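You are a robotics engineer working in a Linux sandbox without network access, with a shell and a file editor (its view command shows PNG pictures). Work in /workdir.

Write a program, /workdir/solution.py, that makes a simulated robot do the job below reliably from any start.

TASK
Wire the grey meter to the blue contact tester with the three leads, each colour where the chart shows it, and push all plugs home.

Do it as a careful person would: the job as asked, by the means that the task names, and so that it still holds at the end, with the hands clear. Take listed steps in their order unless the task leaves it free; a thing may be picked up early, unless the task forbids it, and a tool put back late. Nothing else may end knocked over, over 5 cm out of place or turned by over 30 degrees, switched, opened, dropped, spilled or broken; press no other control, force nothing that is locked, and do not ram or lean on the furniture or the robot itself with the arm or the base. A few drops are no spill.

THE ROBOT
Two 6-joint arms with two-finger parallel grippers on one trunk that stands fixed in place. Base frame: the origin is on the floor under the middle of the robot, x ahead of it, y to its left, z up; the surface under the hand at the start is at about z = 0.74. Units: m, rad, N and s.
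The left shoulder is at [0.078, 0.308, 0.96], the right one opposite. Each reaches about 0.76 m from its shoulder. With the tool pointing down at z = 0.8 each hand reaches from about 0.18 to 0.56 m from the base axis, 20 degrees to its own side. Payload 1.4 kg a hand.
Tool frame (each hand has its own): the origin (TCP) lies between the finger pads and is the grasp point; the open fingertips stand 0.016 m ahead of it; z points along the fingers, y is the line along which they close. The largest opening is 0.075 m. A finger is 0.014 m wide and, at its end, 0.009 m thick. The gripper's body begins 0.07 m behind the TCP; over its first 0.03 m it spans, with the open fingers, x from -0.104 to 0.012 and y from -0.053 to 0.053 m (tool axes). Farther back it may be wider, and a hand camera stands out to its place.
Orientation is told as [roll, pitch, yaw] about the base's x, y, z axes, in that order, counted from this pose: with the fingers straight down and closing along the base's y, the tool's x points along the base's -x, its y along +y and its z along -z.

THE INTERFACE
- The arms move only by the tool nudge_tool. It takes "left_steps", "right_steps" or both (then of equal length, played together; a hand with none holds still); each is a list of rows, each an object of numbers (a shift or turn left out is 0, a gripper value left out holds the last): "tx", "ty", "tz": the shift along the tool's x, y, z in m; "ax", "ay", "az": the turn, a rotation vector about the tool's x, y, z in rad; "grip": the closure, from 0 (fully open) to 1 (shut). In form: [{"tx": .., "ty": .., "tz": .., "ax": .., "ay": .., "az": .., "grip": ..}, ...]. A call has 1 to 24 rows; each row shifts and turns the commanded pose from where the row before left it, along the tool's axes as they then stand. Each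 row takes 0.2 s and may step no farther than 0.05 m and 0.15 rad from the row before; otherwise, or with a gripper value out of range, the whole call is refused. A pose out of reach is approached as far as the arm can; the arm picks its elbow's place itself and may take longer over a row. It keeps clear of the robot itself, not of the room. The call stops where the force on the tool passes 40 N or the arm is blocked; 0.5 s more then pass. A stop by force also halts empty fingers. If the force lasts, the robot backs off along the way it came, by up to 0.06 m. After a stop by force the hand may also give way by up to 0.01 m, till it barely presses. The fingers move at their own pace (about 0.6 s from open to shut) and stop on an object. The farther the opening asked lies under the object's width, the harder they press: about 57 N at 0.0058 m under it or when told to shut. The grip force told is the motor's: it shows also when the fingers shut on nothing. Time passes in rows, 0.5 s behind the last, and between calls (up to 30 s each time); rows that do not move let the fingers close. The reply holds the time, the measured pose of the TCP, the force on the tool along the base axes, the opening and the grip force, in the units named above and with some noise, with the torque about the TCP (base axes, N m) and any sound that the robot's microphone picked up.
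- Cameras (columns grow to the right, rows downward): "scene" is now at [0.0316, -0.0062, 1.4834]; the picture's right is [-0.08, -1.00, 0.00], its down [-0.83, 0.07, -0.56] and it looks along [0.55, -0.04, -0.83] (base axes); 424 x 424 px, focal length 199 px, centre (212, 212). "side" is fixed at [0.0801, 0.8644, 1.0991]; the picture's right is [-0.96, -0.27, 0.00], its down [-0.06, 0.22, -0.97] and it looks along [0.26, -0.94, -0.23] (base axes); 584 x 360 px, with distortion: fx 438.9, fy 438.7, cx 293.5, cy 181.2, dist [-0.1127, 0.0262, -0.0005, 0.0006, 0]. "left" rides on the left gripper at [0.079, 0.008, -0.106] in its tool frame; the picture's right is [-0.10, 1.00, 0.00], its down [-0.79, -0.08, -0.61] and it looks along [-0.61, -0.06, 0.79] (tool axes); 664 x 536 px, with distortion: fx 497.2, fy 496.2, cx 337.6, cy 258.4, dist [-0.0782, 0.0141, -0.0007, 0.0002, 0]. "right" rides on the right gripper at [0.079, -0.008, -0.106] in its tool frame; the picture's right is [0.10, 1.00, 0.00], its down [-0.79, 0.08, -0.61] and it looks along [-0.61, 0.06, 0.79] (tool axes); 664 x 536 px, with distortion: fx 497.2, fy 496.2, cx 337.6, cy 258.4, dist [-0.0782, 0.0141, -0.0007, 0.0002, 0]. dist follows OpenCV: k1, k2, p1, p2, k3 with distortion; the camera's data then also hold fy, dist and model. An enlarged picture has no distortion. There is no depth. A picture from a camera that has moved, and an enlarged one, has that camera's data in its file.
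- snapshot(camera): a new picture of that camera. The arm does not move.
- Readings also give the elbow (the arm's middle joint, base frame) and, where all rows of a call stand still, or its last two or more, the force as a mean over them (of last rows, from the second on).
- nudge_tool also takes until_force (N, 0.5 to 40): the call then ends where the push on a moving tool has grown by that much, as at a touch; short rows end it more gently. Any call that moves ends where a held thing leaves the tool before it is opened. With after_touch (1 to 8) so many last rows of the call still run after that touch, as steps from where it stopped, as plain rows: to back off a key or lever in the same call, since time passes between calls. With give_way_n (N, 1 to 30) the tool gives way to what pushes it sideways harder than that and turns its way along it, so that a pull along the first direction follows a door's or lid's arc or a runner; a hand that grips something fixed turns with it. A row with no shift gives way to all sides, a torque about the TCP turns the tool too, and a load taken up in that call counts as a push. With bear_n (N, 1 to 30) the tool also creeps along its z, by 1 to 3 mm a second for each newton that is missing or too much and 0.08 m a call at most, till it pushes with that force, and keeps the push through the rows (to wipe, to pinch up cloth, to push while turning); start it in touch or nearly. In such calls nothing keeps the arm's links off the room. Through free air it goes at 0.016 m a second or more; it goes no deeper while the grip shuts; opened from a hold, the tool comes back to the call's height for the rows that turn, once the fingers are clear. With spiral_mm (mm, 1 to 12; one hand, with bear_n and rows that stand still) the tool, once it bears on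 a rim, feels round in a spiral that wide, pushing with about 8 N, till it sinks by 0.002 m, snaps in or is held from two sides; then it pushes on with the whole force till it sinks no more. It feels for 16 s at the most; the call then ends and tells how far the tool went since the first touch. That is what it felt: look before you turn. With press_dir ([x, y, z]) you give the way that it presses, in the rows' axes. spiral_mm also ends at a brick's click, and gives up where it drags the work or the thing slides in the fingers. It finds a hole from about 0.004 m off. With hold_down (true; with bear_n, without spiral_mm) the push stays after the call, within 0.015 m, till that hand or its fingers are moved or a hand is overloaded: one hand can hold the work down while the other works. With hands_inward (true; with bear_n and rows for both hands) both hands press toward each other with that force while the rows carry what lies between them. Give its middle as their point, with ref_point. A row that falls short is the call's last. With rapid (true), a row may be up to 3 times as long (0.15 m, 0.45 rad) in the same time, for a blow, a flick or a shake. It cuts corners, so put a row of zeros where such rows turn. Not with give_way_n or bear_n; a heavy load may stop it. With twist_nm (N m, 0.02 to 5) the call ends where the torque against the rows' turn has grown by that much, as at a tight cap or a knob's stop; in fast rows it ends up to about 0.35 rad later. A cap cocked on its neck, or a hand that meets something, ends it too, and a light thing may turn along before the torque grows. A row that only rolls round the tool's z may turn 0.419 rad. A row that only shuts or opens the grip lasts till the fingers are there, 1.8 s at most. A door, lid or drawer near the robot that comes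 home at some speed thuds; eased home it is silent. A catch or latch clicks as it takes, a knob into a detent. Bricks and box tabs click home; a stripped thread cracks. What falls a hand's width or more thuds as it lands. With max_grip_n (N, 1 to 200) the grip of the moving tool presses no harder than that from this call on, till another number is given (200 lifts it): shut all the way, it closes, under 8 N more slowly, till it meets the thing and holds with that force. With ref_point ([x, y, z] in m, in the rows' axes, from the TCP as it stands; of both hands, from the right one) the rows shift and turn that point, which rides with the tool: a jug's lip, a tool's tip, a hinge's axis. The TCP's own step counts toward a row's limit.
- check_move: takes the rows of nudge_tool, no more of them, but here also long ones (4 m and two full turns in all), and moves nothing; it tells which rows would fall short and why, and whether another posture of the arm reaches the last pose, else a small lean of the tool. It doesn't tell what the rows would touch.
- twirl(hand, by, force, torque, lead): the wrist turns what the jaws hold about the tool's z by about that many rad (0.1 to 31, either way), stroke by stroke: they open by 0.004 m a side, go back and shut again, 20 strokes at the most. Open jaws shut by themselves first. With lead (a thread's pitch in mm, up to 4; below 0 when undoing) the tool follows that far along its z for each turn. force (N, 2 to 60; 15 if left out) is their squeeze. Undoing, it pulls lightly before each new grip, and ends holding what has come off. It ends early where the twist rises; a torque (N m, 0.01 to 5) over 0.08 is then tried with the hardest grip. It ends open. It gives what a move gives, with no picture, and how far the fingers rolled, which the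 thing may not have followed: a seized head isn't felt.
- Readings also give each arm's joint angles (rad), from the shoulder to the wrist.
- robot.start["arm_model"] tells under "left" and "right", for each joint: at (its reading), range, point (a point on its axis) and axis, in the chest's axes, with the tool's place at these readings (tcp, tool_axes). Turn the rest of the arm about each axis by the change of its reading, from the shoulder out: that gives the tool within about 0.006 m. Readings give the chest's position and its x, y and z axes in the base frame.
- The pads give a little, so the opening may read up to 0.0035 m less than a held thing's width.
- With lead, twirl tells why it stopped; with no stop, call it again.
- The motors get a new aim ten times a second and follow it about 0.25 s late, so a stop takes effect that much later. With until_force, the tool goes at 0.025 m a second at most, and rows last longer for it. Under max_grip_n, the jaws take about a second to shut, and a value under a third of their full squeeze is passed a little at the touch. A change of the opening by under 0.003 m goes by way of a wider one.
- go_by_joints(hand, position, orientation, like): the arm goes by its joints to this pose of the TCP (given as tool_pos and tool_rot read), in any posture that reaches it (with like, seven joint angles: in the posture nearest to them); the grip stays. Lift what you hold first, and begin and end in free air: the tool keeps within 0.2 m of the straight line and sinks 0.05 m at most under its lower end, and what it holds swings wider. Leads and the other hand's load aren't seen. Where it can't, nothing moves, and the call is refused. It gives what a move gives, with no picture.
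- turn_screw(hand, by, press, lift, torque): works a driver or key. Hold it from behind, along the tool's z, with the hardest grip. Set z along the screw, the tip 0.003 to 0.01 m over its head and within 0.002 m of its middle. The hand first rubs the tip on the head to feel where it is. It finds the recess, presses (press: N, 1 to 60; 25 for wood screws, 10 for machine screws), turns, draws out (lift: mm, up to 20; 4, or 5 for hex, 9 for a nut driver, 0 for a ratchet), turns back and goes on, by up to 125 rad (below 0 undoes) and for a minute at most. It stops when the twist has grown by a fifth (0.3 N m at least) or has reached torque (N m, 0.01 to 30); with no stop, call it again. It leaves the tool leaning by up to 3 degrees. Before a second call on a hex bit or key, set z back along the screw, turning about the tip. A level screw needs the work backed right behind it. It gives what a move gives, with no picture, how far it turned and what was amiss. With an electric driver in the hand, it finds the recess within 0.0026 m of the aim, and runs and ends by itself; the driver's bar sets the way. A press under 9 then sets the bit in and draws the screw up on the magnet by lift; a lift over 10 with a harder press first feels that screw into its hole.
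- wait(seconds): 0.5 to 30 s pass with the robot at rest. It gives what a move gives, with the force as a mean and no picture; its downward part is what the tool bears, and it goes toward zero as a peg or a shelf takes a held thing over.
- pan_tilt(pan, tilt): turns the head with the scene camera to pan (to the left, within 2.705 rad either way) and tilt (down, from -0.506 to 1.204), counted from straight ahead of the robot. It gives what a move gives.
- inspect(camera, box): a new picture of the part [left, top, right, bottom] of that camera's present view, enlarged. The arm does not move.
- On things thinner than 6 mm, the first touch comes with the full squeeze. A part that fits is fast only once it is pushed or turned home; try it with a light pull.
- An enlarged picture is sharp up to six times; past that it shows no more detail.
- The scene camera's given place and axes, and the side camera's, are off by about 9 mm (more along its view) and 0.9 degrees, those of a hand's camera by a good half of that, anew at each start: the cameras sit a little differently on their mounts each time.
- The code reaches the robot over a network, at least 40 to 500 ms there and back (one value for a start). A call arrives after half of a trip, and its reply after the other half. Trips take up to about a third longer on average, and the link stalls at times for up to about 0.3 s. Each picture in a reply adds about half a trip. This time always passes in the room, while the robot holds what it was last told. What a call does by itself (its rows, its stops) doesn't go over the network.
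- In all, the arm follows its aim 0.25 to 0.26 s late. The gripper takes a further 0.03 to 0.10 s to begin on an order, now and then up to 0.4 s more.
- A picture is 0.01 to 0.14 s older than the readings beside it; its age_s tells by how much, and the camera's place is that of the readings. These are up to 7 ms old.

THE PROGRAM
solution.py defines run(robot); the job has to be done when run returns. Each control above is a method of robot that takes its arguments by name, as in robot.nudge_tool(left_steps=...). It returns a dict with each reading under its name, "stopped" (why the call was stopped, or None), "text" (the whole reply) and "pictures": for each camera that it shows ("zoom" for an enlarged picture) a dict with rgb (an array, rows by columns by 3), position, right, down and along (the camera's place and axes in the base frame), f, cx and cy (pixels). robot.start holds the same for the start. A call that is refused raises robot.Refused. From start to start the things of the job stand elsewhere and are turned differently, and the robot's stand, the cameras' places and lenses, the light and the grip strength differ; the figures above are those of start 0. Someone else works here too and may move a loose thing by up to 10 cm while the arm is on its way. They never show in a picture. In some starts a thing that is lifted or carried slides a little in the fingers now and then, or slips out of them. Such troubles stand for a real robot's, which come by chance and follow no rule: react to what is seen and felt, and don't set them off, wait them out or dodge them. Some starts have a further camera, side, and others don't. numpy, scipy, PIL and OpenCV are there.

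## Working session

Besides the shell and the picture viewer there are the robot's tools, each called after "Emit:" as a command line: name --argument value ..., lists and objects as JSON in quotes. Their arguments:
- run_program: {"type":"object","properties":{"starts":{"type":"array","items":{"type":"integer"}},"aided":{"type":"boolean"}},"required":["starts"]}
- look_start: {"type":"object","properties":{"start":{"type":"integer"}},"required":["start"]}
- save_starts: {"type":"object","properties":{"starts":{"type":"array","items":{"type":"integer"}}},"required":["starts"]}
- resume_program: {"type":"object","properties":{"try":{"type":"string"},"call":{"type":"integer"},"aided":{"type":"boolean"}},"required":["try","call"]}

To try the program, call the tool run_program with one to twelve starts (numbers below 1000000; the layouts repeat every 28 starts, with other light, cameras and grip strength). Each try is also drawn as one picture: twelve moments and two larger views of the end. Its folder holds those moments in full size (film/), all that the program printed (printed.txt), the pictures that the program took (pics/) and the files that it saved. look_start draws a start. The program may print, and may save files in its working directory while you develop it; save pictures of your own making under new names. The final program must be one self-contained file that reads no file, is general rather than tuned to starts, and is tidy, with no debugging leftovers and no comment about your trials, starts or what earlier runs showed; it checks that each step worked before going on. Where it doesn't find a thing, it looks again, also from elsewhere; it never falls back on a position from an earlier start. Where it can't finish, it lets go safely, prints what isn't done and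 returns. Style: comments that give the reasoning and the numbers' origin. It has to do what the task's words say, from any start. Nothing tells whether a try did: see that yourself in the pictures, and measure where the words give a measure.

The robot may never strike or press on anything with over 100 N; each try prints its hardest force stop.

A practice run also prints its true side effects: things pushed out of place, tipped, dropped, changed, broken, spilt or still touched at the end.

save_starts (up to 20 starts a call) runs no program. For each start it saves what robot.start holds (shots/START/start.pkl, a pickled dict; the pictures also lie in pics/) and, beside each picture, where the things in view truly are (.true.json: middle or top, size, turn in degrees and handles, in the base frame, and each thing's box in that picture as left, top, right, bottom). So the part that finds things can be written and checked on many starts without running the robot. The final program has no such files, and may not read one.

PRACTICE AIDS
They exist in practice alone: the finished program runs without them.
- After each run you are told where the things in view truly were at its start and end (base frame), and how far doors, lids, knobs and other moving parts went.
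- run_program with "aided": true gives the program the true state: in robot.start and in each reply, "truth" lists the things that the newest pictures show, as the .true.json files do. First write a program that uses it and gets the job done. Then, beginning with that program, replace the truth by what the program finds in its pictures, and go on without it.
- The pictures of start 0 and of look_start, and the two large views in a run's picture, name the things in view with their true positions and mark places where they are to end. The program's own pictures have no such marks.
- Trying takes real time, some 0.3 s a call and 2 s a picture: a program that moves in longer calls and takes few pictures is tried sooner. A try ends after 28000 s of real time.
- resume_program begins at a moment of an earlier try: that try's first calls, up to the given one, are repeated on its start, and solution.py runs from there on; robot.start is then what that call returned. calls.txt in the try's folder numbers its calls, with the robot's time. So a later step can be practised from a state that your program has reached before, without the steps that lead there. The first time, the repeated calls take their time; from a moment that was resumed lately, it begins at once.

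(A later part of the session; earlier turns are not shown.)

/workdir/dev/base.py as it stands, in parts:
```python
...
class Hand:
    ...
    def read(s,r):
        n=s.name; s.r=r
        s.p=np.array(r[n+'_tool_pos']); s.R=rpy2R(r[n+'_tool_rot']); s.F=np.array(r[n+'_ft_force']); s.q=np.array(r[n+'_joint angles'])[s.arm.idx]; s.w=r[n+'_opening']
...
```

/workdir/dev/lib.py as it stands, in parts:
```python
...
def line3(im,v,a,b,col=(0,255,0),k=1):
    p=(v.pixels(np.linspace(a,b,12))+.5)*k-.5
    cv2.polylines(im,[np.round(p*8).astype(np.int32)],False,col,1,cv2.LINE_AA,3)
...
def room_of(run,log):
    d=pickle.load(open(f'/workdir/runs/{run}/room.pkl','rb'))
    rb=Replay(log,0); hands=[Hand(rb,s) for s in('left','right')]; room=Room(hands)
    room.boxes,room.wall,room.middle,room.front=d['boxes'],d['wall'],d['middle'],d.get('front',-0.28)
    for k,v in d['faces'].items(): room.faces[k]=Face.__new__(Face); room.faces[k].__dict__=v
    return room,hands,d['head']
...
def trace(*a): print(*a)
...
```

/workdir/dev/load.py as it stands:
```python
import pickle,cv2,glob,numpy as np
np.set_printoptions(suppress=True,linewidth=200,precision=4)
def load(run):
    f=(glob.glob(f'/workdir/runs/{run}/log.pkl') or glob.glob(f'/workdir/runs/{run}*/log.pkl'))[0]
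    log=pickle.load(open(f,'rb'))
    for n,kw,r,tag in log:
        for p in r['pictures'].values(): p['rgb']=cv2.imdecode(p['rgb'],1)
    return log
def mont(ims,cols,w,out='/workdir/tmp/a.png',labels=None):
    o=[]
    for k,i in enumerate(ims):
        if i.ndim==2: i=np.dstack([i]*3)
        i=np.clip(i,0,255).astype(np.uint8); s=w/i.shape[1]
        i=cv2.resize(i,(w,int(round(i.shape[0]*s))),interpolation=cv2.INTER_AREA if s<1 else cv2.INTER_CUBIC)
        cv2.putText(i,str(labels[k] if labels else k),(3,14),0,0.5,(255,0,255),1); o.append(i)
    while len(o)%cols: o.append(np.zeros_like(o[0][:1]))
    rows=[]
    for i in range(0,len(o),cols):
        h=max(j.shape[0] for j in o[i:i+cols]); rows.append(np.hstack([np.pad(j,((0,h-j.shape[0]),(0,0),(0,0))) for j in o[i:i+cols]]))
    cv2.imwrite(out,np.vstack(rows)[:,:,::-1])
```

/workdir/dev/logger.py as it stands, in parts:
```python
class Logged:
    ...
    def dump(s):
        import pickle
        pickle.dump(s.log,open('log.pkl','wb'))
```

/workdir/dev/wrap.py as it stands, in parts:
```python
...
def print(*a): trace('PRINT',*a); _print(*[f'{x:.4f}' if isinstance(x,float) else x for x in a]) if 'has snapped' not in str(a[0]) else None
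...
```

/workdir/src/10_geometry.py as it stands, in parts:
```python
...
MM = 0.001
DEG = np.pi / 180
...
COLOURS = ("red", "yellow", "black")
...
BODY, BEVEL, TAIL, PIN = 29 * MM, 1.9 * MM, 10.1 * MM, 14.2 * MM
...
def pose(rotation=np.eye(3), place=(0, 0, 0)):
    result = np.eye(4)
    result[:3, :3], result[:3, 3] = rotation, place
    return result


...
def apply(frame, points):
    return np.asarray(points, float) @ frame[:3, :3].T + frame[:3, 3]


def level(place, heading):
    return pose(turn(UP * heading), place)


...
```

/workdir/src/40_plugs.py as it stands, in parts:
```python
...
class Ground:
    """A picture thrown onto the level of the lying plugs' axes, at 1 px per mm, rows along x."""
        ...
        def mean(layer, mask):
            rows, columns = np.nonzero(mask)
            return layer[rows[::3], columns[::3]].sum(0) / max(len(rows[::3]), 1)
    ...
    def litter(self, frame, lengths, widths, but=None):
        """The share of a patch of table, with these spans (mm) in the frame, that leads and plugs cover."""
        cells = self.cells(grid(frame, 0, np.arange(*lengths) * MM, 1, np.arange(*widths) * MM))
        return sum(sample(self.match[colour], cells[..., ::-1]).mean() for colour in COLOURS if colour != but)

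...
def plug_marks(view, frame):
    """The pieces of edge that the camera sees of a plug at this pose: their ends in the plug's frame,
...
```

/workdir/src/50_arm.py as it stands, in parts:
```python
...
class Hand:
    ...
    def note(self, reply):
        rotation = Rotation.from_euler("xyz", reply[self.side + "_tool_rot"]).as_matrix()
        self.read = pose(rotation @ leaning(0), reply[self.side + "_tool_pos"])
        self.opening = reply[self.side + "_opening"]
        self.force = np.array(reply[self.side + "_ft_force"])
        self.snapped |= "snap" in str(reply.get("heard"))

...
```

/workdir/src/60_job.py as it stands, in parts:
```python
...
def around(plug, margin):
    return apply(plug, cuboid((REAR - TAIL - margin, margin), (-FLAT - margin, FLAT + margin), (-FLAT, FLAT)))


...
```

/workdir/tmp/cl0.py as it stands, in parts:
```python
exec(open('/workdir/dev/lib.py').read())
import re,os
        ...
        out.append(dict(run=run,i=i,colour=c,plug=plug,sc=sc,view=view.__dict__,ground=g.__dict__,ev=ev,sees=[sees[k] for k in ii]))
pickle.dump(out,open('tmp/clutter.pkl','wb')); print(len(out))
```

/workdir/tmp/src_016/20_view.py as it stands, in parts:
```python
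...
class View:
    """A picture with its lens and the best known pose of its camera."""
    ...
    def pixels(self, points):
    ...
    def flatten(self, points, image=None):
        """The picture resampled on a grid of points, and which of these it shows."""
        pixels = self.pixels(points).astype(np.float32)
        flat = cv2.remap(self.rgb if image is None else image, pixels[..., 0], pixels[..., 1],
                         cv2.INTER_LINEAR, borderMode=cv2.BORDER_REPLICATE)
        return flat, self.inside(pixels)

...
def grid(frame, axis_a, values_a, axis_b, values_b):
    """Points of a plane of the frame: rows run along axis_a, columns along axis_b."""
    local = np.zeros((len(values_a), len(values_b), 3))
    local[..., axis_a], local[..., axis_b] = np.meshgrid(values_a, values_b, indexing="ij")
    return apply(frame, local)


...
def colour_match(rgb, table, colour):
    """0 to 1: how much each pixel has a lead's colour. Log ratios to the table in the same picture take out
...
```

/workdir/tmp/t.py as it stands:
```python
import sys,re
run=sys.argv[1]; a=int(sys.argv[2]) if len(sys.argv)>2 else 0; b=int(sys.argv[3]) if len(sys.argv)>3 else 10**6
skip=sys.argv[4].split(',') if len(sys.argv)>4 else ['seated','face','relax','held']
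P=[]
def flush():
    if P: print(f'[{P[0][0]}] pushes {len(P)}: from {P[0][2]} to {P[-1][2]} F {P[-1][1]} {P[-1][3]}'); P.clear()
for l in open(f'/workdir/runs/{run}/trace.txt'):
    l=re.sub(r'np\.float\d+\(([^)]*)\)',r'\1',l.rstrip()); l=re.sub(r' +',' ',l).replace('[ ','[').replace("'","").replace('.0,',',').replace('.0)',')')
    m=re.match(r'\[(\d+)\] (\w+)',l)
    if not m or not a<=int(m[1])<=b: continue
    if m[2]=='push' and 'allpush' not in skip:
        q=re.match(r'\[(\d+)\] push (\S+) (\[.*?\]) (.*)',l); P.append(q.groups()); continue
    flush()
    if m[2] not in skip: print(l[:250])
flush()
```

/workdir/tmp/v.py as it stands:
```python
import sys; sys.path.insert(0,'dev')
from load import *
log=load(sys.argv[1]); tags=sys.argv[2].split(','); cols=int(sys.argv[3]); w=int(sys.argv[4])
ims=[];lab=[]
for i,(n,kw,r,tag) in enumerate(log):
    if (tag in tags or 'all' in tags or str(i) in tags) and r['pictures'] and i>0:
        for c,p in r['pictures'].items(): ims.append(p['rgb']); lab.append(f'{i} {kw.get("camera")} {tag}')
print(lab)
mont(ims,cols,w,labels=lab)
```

```bash
cd /workdir && cat > tmp/cl1.py <<'E'
exec(open('/workdir/dev/lib.py').read())
D=pickle.load(open('tmp/clutter.pkl','rb'))
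def obj(cls,d): o=cls.__new__(cls); o.__dict__=dict(d); return o
ims=[];lab=[]
for n,d in enumerate(D):
    v=obj(View,d['view']); v.rgb=v.rgb.astype(np.float32); g=obj(Ground,d['ground']); p=d['plug']
    lit=g.litter(p,(-60,20),(11,25))+g.litter(p,(-60,20),(-25,-11))+2*g.litter(p,(-60,15),(-4,5),d['colour'])
    d['lit']=lit
    if lit>0.03:
        flat,_=v.flatten(grid(p,0,np.arange(35,-85,-0.5)*MM,1,np.arange(40,-40,-0.5)*MM)); flat=np.ascontiguousarray(flat)
        for x in(0,-13,-45): cv2.line(flat,(0,(35-x)*2),(12,(35-x)*2),(0,255,0),1)
        for y in(-20,-11,11,20): cv2.line(flat,((40-y)*2,225),((40-y)*2,240),(0,255,0),1)
        ims.append(flat); lab.append(f'{n} {d["run"][9:]}:{d["i"]}'); print(n,d['run'],d['i'],d['colour'],'%.2f'%lit,[re.sub(r'\[\d+\] (PRINT )?','',e)[:60] for e in d['ev']] if (re:=__import__('re')) else 0)
mont(ims,10,170,labels=lab)
E
python tmp/cl1.py | cut -c1-220
```

```text
5 014_start14 297 black 0.55 ['grip 4.30 12.00 [ 0.1 -1.2  4.2]', 'Trying again: the left arm did not get where it was sent.', "Not done: the black plug is not in the tester's socket 1."]
15 015_start2 129 yellow 0.15 ['grip 0.80 11.90 [-1.6 -0.1  2.7]', "The yellow plug has snapped into the meter's socket 2."]
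17 015_start2 234 red 0.11 ['grip 1.44 12.00 [-2.1  0.9  3.4]', "The red plug has snapped into the meter's socket 1."]
21 015_start2 435 black 0.11 ["Trying again: the hand's camera does not show the black plug"]
22 015_start2 489 black 0.11 ['grip 1.10 12.10 [-0.7 -2.   7.3]']
23 015_start2 536 black 0.03 ['grip 0.75 12.70 [-1.5  0.5  2.8]', "The black plug has snapped into the meter's socket 4."]
28 015_start20 297 yellow 0.09 ['grip 0.96 12.50 [0.3 0.4 0.1]', "The yellow plug has snapped into the tester's socket 4."]
31 015_start20 484 red 0.04 ['grip 3.64 11.80 [-0.3 -0.2  0.4]', "The red plug has snapped into the tester's socket 2."]
32 015_start20 561 black 0.33 ['Trying again: the fingers have no room at the black plug.']
37 015_start3 177 yellow 0.32 ['grip 2.39 11.90 [-5.   0.1  7.5]', "The yellow plug has snapped into the tester's socket 4."]
39 015_start3 285 black 0.27 ['grip 3.57 12.30 [-0.6  0.5  2.6]', "The black plug has snapped into the meter's socket 4."]
41 016_start29 89 yellow 0.06 ['grip 2.35 11.80 [ 0.5 -0.5 -0.7]', "The yellow plug has snapped into the tester's socket 4."]
42 016_start29 154 black 0.12 ['grip 2.09 11.90 [0.2 0.4 1.4]', "The black plug has snapped into the meter's socket 4."]
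43 016_start29 204 red 0.19 ['grip 2.28 11.90 [-0.7  0.1  5.4]', "The red plug has snapped into the meter's socket 1."]
48 016_start30 124 yellow 0.14 ['grip 1.89 12.00 [-0.5  0.1  1.1]', "The yellow plug has snapped into the meter's socket 2."]
50 016_start30 233 red 0.12 ['grip 1.45 11.80 [ 0.5 -0.8  3.1]', "The red plug has snapped into the meter's socket 1."]
54 016_start36 167 red 0.21 ["Trying again: the hand's camera does not show the red plug."]
55 016_start36 182 red 0.21 ["Trying again: the hand's camera does not show the red plug."]
56 016_start36 196 red 0.22 ['grip 1.14 11.90 [ 0.4 -1.9  4.1]']
62 016_start44 69 yellow 0.18 ['grip 1.99 11.90 [-1.5  0.7  5.5]', "The yellow plug has snapped into the meter's socket 2."]
63 016_start44 119 red 0.26 ['grip 3.48 11.80 [-4.3 -0.6  6.3]', "The red plug has snapped into the meter's socket 1."]
64 016_start44 174 yellow 0.03 ['grip 2.10 11.90 [ 0.3  0.5 -0.3]', 'Trying again: the yellow plug fell from its socket.']
72 016_start48 306 yellow 0.04 ['grip 4.96 12.00 [ 0.5 -0.1  0.4]', 'Trying again: the yellow plug fell from its socket.']
76 016_start52 144 yellow 0.20 ['grip 0.41 11.90 [-2.5 -0.1  5.4]', "The yellow plug has snapped into the meter's socket 2."]
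83 017_start36 159 red 0.22 ['grip 4.17 11.90 [ 0.5 -2.1  6.6]', 'covered 0.26', 'Trying again: another lead lies between the fingers with the']
86 017_start36 285 red 0.54 ['grip 4.19 12.10 [-2.1  1.8  7.6]', 'covered 0.26', 'Trying again: another lead lies between the fingers with the']
88 017_start36 356 red 0.40 ["Trying again: the hand's camera does not show the red plug."]
89 017_start36 366 red 0.40 ['grip 4.87 12.30 [-0.1  0.7  7.9]', 'covered 0.29', 'Trying again: another lead lies between the fingers with the']
90 017_start36 426 red 0.34 ['grip 3.92 12.10 [-2.6  1.5  6.9]', 'covered 0.48', 'Trying again: another lead lies between the fingers with the']
91 017_start36 504 black 0.42 ["Trying again: the hand's camera does not show the black plug"]
92 017_start36 518 black 0.33 ['Trying again: the fingers have no room at the black plug.']
93 017_start36 534 red 0.38 ['grip 1.00 11.80 [-2.6  3.4  5.1]']
98 017_start36 763 black 0.13 ['grip 1.87 12.20 [-1.7  2.1  5.4]']
99 017_start36 802 black 0.44 ['grip 1.13 12.10 [-0.8  0.7  2.5]', "The black plug has snapped into the tester's socket 1."]
102 017_start38 155 black 0.13 ['grip 0.64 11.70 [-1.6  1.2  1.3]', "The black plug has snapped into the meter's socket 4."]
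104 017_start38 274 black 0.75 ["Trying again: the hand's camera does not show the black plug"]
106 017_start38 359 black 0.24 ['grip 0.41 11.90 [-0.2 -0.5  1.5]', 'Trying again: something holds the right hand.', 'Laying the plug down did not work: the right arm was stopped', 'Laying the plug down did not work: the
108 017_start44 96 yellow 0.18 ['grip 0.56 11.90 [-0.3  0.1  3.5]', "The yellow plug has snapped into the meter's socket 2."]
109 017_start44 147 red 0.25 ['grip 2.61 12.00 [-4.  -1.8  5.7]', "The red plug has snapped into the meter's socket 1."]
110 017_start44 212 yellow 0.03 ['grip 1.31 11.90 [-0.3  0.7  3. ]', "The yellow plug has snapped into the tester's socket 4."]
113 017_start46 22 black 0.34 ['grip 2.73 11.70 [-0.3  0.5  4.3]', "The black plug has snapped into the tester's socket 1."]
114 017_start46 81 yellow 0.08 ['grip 0.73 12.00 [-1.2  0.6  2.2]', "The yellow plug has snapped into the tester's socket 4."]
116 017_start46 193 red 0.41 ['Trying again: the fingers have no room at the red plug.']
117 017_start46 263 red 0.40 ['grip 1.87 12.50 [-0.5 -0.9  3.5]', 'covered 0.20', 'Trying again: another lead lies between the fingers with the']
120 017_start46 462 red 0.36 ['grip -0.25 11.90 [-1.2 -1.8  4.9]']
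126 017_start47 294 black 0.22 ['grip 1.89 12.30 [-1.1 -1.   2.2]']
127 017_start47 327 black 0.21 ['grip 2.14 11.80 [-0.7  1.4  7. ]']
129 017_start47 405 black 0.09 ['grip 0.88 12.10 [-1.   0.3  2.7]']
132 017_start47 633 black 0.06 ['grip 0.37 12.00 [-1.5  1.   6.5]']
133 017_start47 668 black 0.14 ['grip -3.27 11.90 [0.2 1.4 3.6]']
134 017_start47 711 black 0.06 ['grip 1.82 12.10 [-2.1  1.   5. ]']
136 017_start47 842 black 0.10 ['grip 3.64 12.40 [-0.9  0.   4.4]']
137 017_start47 877 black 0.10 ['grip 1.89 11.80 [-0.4  0.2  2.2]']
140 017_start47 1090 black 0.08 ['grip -1.15 12.10 [-0.1 -0.5  6.6]']
141 017_start47 1133 black 0.17 ['grip -3.49 11.70 [-1.7  1.   1.3]']
143 017_start47 1334 black 0.17 ['grip -2.46 12.20 [-1.4  1.   3.5]']
```

View /workdir/tmp/a.png

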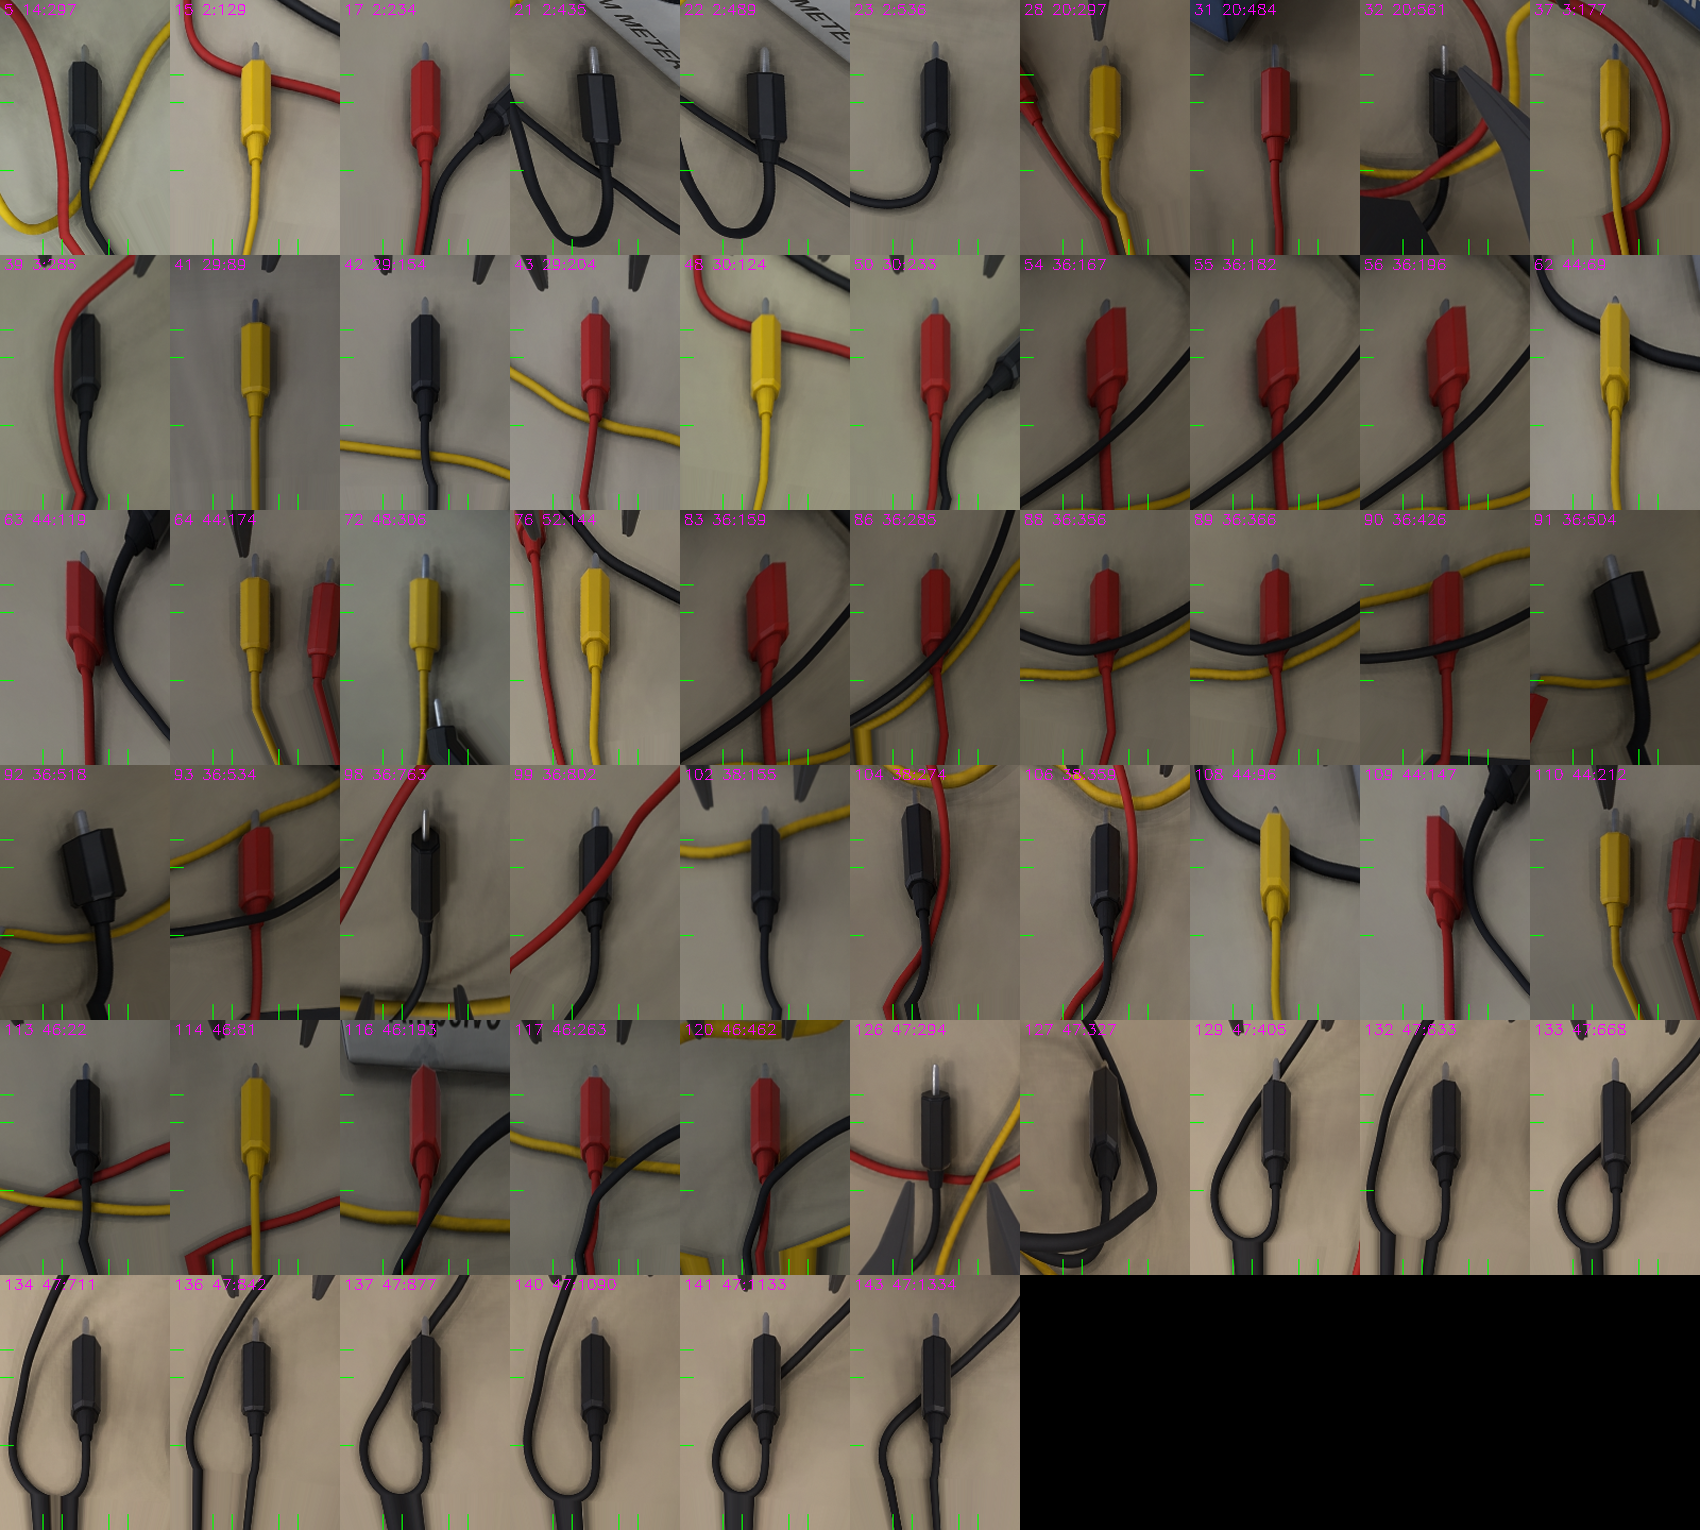

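```bash
cd /workdir && python tmp/t.py 017_start36 500 830 seated,face,relax,held,line | cut -c1-200; python tmp/v.py 017_start36 504,506,510,518,520,525,746,749,763,766,802,805 4 420
```

```text
[501] loose [(black, 0.73, 583, 52, 70), (red, 0.95, 516, 17, 40), (yellow, 0.91, 686, 106, 60)]
[501] JOB (black, tester, 0) left [583.4 52.5 746.7 0. 0. 70. ] plug 4.61
[504] see black [578.7 40.5 747.5 -13.2 8.6 66.7] 0.94
[506] see black [587.1 46.7 741. -17. 0.7 81. ] 0.61
[506] see black [594.4 51.9 738. -3.7 1.4 80.2] 0.57
[506] plan plug 4.33 -30.00 [-33. 0. 9.6 180. 45. 180. ]
[510] see black [593.4 22.3 738.2 6.4 0.3 65.7] 0.36
[510] see black [597.6 17.8 734.8 0.2 1.4 62.8] 0.35
[510] PRINT Trying again: the hands camera does not show the black plug.
[516] loose [(black, 0.75, 582, 52, 70), (red, 0.95, 514, 16, 40), (yellow, 0.91, 686, 106, 60)]
[516] JOB (black, tester, 0) left [582.4 52.5 746.7 0. 0. 70. ] plug 7.59
[518] see black [579.5 41.4 747. -17.2 6.8 69.2] 0.89
[520] see black [588.7 48.6 740.7 -18.9 -0.7 84.4] 0.60
[520] see black [596.7 53.3 737.6 0.3 0.1 84. ] 0.55
[520] plan plug 7.67 -40.00 [-33. 0. 9.6 180. 45. 180. ]
[525] see black [583.2 48.6 747.4 0. 3.9 73.1] 0.93
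[525] plan carry 7.88 20.00 [-4.2 -0. 9.6 180. 45. -0. ]
[525] PRINT Trying again: the fingers have no room at the black plug.
[531] loose [(black, 0.73, 583, 52, 70), (red, 0.94, 516, 17, 40), (yellow, 0.91, 686, 106, 60)]
[531] JOB (red, tester, 1) left [515.5 17.2 746.7 0. 0. 40. ] carry 9.68
[534] see red [518.3 7. 741.4 1.1 1. 42.4] 0.85
[537] see red [511.9 6.7 741.1 -3.1 4.2 40.5] 0.82
[537] plan carry 15.14 0.00 [-24.8 0. 9.6 180. 45. 180. ]
[553] grip 1.00 11.80 [-2.6 3.4 5.1]
[572] loose [(black, 0.72, 583, 46, 60), (red, 0.94, 554, 84, 40), (yellow, 0.9, 686, 106, 60)]
[572] JOB (red, tester, 1) left [554.5 84.2 746.7 0. 0. 40. ] plug 0.89
[575] see red [554.6 77.5 736.9 -5.7 2.9 43.7] 0.89
[578] see red [552.9 79.8 740.2 -2.7 3.5 43.7] 0.92
[578] plan plug 0.89 0.00 [-34.5 0. 10.1 180. 40. 180. ]
[587] grip 1.89 12.20 [-4.7 2.3 5. ]
[605] pushes 14: from [-13.7 -0. 2.8] to [3.4 1.9 1.4] F 9.50 [-11.4 3.3 2.2] snap
[620] PRINT The red plug has snapped into the testers socket 2.
[625] loose [(black, 0.72, 582, 44, 60), (yellow, 0.9, 686, 106, 60)]
[625] JOB (yellow, tester, 3) left [685.7 106.5 746.7 0. 0. 60. ] drag 9.40
[634] drag 6.68 3.10 [588. -4.4 755.1 -180. 45. -170. ] [488.4 4.3 760.1 -180. 45. -170. ]
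[641] loose [(black, 0.84, 498, 70, 70), (yellow, 0.92, 618, 84, 40)]
[641] JOB (yellow, tester, 3) left [618.5 84.2 746.7 0. 0. 40. ] carry 10.07
[644] see yellow [619.3 81.6 747. -1.1 0.9 44.1] 0.95
[647] see yellow [616.3 80.4 748.7 -0.7 1.4 43.1] 0.92
[647] plan carry 10.61 -10.00 [-24.8 0. 9.6 180. 45. 180. ]
[667] grip 0.04 11.90 [-2.3 1.1 3.4]
[688] loose [(black, 0.8, 499, 66, 70), (yellow, 0.9, 568, 112, 70)]
[688] JOB (yellow, tester, 3) left [568.4 111.5 746.7 0. 0. 70. ] plug 2.81
[690] see yellow [570.2 107.5 746.5 3.8 -0.4 71.2] 0.93
[692] see yellow [568.2 105. 744.6 -0.1 1.6 69.6] 0.93
[692] plan plug 3.00 -20.00 [-34.5 0. 10.1 180. 40. 180. ]
[709] grip 0.16 12.00 [1.1 -3. 6.7]
[724] pushes 13: from [-13.4 0.3 1.7] to [1.2 2.2 1.7] F 9.50 [-9.8 5.8 0. ] snap
[738] PRINT The yellow plug has snapped into the testers socket 4.
[743] loose [(black, 0.76, 495, 150, 90)]
[743] JOB (black, tester, 0) left [495.4 150.4 746.7 0. 0. 90. ] plug 2.58
[746] see black [502.4 158. 734. 18.9 -4.6 94. ] 0.69
[746] see black [505.2 165.4 727. 8.3 -7.3 95.3] 0.70
[749] see black [501.1 169.4 733.2 2.3 -3.7 95.6] 0.50
[749] plan plug 3.23 -20.00 [-34.5 0. 10.1 180. 40. 180. ]
[753] grip 15.81 0.00 [-0.4 -1.6 14.4]
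[753] PRINT Trying again: the fingers did not get the black plug by its flats.
[759] loose [(black, 0.77, 488, 155, 100)]
[759] JOB (black, tester, 0) left [487.9 155.2 746.7 0. 0. 100. ] carry 5.50
[763] see black [491.2 148.6 743.1 -1.5 1.4 96.6] 0.94
[766] see black [491. 148.4 741.1 1. 1. 97.2] 0.84
[766] plan carry 5.50 0.00 [-14.5 0. 9.3 180. 0. -0. ]
[775] grip 1.87 12.20 [-1.7 2.1 5.4]
[799] loose [(black, 0.81, 439, 193, 90)]
[799] JOB (black, tester, 0) left [439.4 193.4 746.7 0. 0. 90. ] plug 2.56
[802] see black [441.7 191.4 741.8 4.1 -0.9 91.9] 0.83
[805] see black [438.4 189.7 740.9 0.3 -0. 92.1] 0.97
[805] plan plug 22.81 -20.00 [-34.5 0. 10.1 180. 40. 180. ]
[816] grip 1.13 12.10 [-0.8 0.7 2.5]
['504 left see_plug', '506 left see_plug', '510 left see_plug', '518 left see_plug', '520 left see_plug', '525 left see_plug', '746 left see_plug', '749 left see_plug', '763 left see_plug', '766 left see_plug', '802 left see_plug', '805 left see_plug']
```

View /workdir/tmp/a.png

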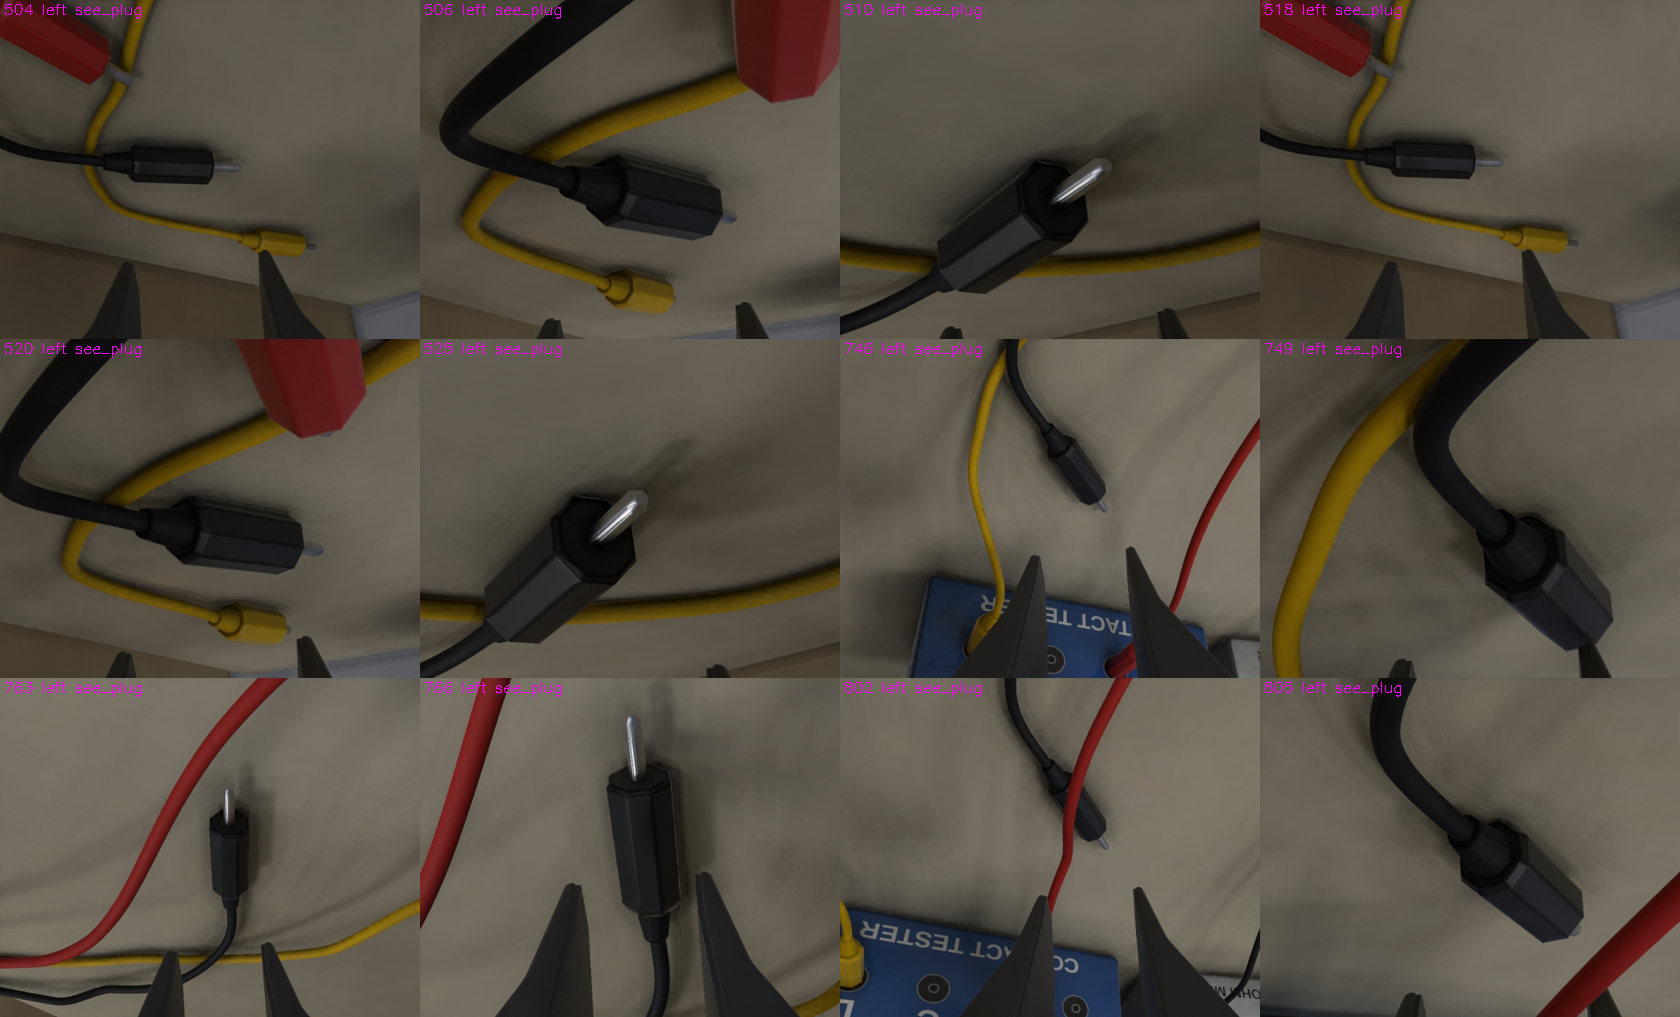

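```bash
cd /workdir && cat > tmp/bk0.py <<'E'
exec(open('/workdir/dev/lib.py').read())
import re,os
out=[]
for run in sorted(os.listdir('runs')):
    if run[:3] not in('014','015','016','017'): continue
    if not os.path.exists(f'runs/{run}/room.pkl'): continue
    log=load(run); room,hands,head=room_of(run,log)
    T=open(f'runs/{run}/trace.txt').read().split('\n')
    sees={}; last=None; first=False
    for l in T:
        m=re.match(r"\[(\d+)\] JOB \('(\w+)'.*?\[(.*?)\]",l)
        if m: last=np.array(m[3].split(),float); first=True; colour=m[2]
        m=re.match(r'\[(\d+)\] see (\w+) \[(.*?)\] (\S+)',l)
        if m:
            i=int(m[1]); sc=float(m[4]); e=np.array(m[3].split(),float)
            if i not in sees:
                if not first: last=sees[max(sees)]['e']
                sees[i]=dict(prior=level(last[:3]*MM,last[5]*DEG),first=first,colour=colour,sc=-1); first=False
            if sc>sees[i]['sc']: sees[i].update(sc=sc,e=e)
    for i,d in sees.items():
        if run=='017_start47' and i>500: continue
        st=log[i][2]['state']; h=hands[st['side']=='right']
        for k in range(i+1):
            if 'left_opening' in log[k][2]: h.note(log[k][2])
        h.tilt,h.sag=st['tilt'],st['sag']
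        view=View(log[i][2]['pictures']['zoom'],st['frame']); room.boxes=dict(st['boxes'])
        reach=(45 if d['first'] else 18)*MM
        g=Ground(view,apply(d['prior'],[-BODY/2,0,0]),reach+70*MM,room,[h])
        view.rgb=view.rgb.astype(np.uint8)
        out.append(dict(run=run,i=i,view=view.__dict__,shown=g.shown,table=g.table,reach=reach,**d))
pickle.dump(out,open('tmp/sees.pkl','wb')); print(len(out))
for c in COLOURS:
    for f in(True,False):
        a=np.array([[d['sc'],d['e'][2]] for d in out if d['colour']==c and d['first']==f]); print(c,f,len(a),np.percentile(a[:,0],[0,5,10,25,50]),np.percentile(a[:,1],[0,5,25,50,75,95,100]))
print([(n,d['run'][4:],d['i'],d['colour'][0],d['sc'],d['e'][2]) for n,d in enumerate(out) if d['sc']<0.72])
E
python tmp/bk0.py
```

```text
287
red True 49 [0.71 0.75 0.77 0.87 0.92] [736.9  738.1  742.9  744.9  746.6  753.16 754.9 ]
red False 48 [0.38 0.4  0.58 0.81 0.91] [734.2  739.75 742.77 746.5  748.4  751.23 754.7 ]
yellow True 42 [0.8  0.88 0.9  0.92 0.94] [740.2  741.43 744.6  746.35 748.12 751.29 754.9 ]
yellow False 39 [0.68 0.71 0.87 0.92 0.94] [739.   742.3  744.45 746.7  748.1  752.17 755.7 ]
black True 61 [0.24 0.32 0.36 0.69 0.83] [727.  737.9 743.  745.8 749.  753.8 759.5]
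black False 48 [0.34 0.43 0.54 0.74 0.85] [733.2  740.53 742.2  745.45 747.2  749.03 751.6 ]
[(15, 'start14', 71, 'b', 0.34, np.float64(746.3)), (36, 'start2', 284, 'b', 0.69, np.float64(752.9)), (38, 'start2', 295, 'b', 0.69, np.float64(753.8)), (39, 'start2', 298, 'b', 0.68, np.float64(740.8)), (42, 'start2', 428, 'b', 0.32, np.float64(752.2)), (43, 'start2', 435, 'b', 0.71, np.float64(749.5)), (44, 'start2', 446, 'b', 0.34, np.float64(747.8)), (45, 'start2', 482, 'b', 0.36, np.float64(739.2)), (46, 'start2', 489, 'b', 0.7, np.float64(750.1)), (51, 'start20', 36, 'b', 0.58, np.float64(740.7)), (66, 'start20', 561, 'b', 0.65, np.float64(748.8)), (67, 'start20', 597, 'b', 0.24, np.float64(746.9)), (68, 'start20', 614, 'b', 0.25, np.float64(749.0)), (69, 'start20', 635, 'b', 0.31, np.float64(752.1)), (70, 'start20', 655, 'b', 0.37, np.float64(749.9)), (71, 'start20', 674, 'b', 0.34, np.float64(759.5)), (72, 'start20', 692, 'b', 0.52, np.float64(759.5)), (73, 'start20', 713, 'b', 0.4, np.float64(755.6)), (74, 'start20', 734, 'b', 0.36, np.float64(750.4)), (75, 'start20', 753, 'b', 0.4, np.float64(752.1)), (115, 'start36', 109, 'y', 0.71, np.float64(746.9)), (117, 'start36', 171, 'r', 0.38, np.float64(743.1)), (119, 'start36', 186, 'r', 0.38, np.float64(743.5)), (152, 'start48', 308, 'y', 0.68, np.float64(739.0)), (154, 'start48', 449, 'r', 0.65, np.float64(743.3)), (157, 'start52', 94, 'b', 0.7, np.float64(744.0)), (172, 'start36', 95, 'y', 0.7, np.float64(746.9)), (174, 'start36', 163, 'r', 0.43, np.float64(741.8)), (178, 'start36', 276, 'b', 0.52, np.float64(740.6)), (183, 'start36', 359, 'r', 0.39, np.float64(734.2)), (185, 'start36', 369, 'r', 0.42, np.float64(737.3)), (189, 'start36', 506, 'b', 0.61, np.float64(741.0)), (190, 'start36', 510, 'b', 0.36, np.float64(738.2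)), (192, 'start36', 520, 'b', 0.6, np.float64(740.7)), (202, 'start36', 746, 'b', 0.7, np.float64(727.0)), (203, 'start36', 749, 'b', 0.5, np.float64(733.2)), (216, 'start38', 274, 'b', 0.49, np.float64(739.3)), (217, 'start38', 277, 'b', 0.39, np.float64(740.8)), (233, 'start44', 396, 'b', 0.62, np.float64(740.5)), (240, 'start46', 193, 'r', 0.71, np.float64(748.9)), (248, 'start46', 465, 'r', 0.71, np.float64(747.8)), (266, 'start47', 408, 'b', 0.55, np.float64(748.9)), (267, 'start47', 448, 'b', 0.41, np.float64(748.6)), (283, 'start48', 567, 'r', 0.71, np.float64(745.7))]
```

```bash
cd /workdir && cat > tmp/bk1.py <<'E'
exec(open('/workdir/dev/lib.py').read())
D=pickle.load(open('tmp/sees.pkl','rb'))
def obj(cls,d): o=cls.__new__(cls); o.__dict__=dict(d); return o
ims=[];lab=[]
for n in map(int,sys.argv[1].split(',')):
    d=D[n]; v=obj(View,d['view']); v.rgb=v.rgb.astype(np.float32); e=d['e']
    f=pose(Rotation.from_euler('xyz',e[3:],degrees=True).as_matrix(),e[:3]*MM)
    px=v.pixels(around(f,10*MM)); c=px.mean(0).astype(int); r=int(np.ptp(px,axis=0).max()/2); 
    im=v.rgb*110/d['table'].mean(); m=colour_match(v.rgb,d['table'],d['colour'])*255
    pcs,_,_,ol=plug_marks(v,f); im=np.ascontiguousarray(np.clip(im,0,255).astype(np.uint8))
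    for a,b in pcs[ol]: line3(im,v,apply(f,a),apply(f,b))
    def crop(a): return cv2.getRectSubPix(a.astype(np.float32) if a.ndim==2 else a,(2*r,2*r),tuple(map(float,c)))
    ims+=[crop(im),crop(m)]; lab+=[f"{n} {d['sc']}",str(d['table'].round())]
mont(ims,8,210,labels=lab)
E
python tmp/bk1.py 15,36,39,42,44,45,51,157,178,189,190,192,202,203,216,217,233,266,267,115,117,152,154,174,183,185,66,67
```

```text
(no output)
```

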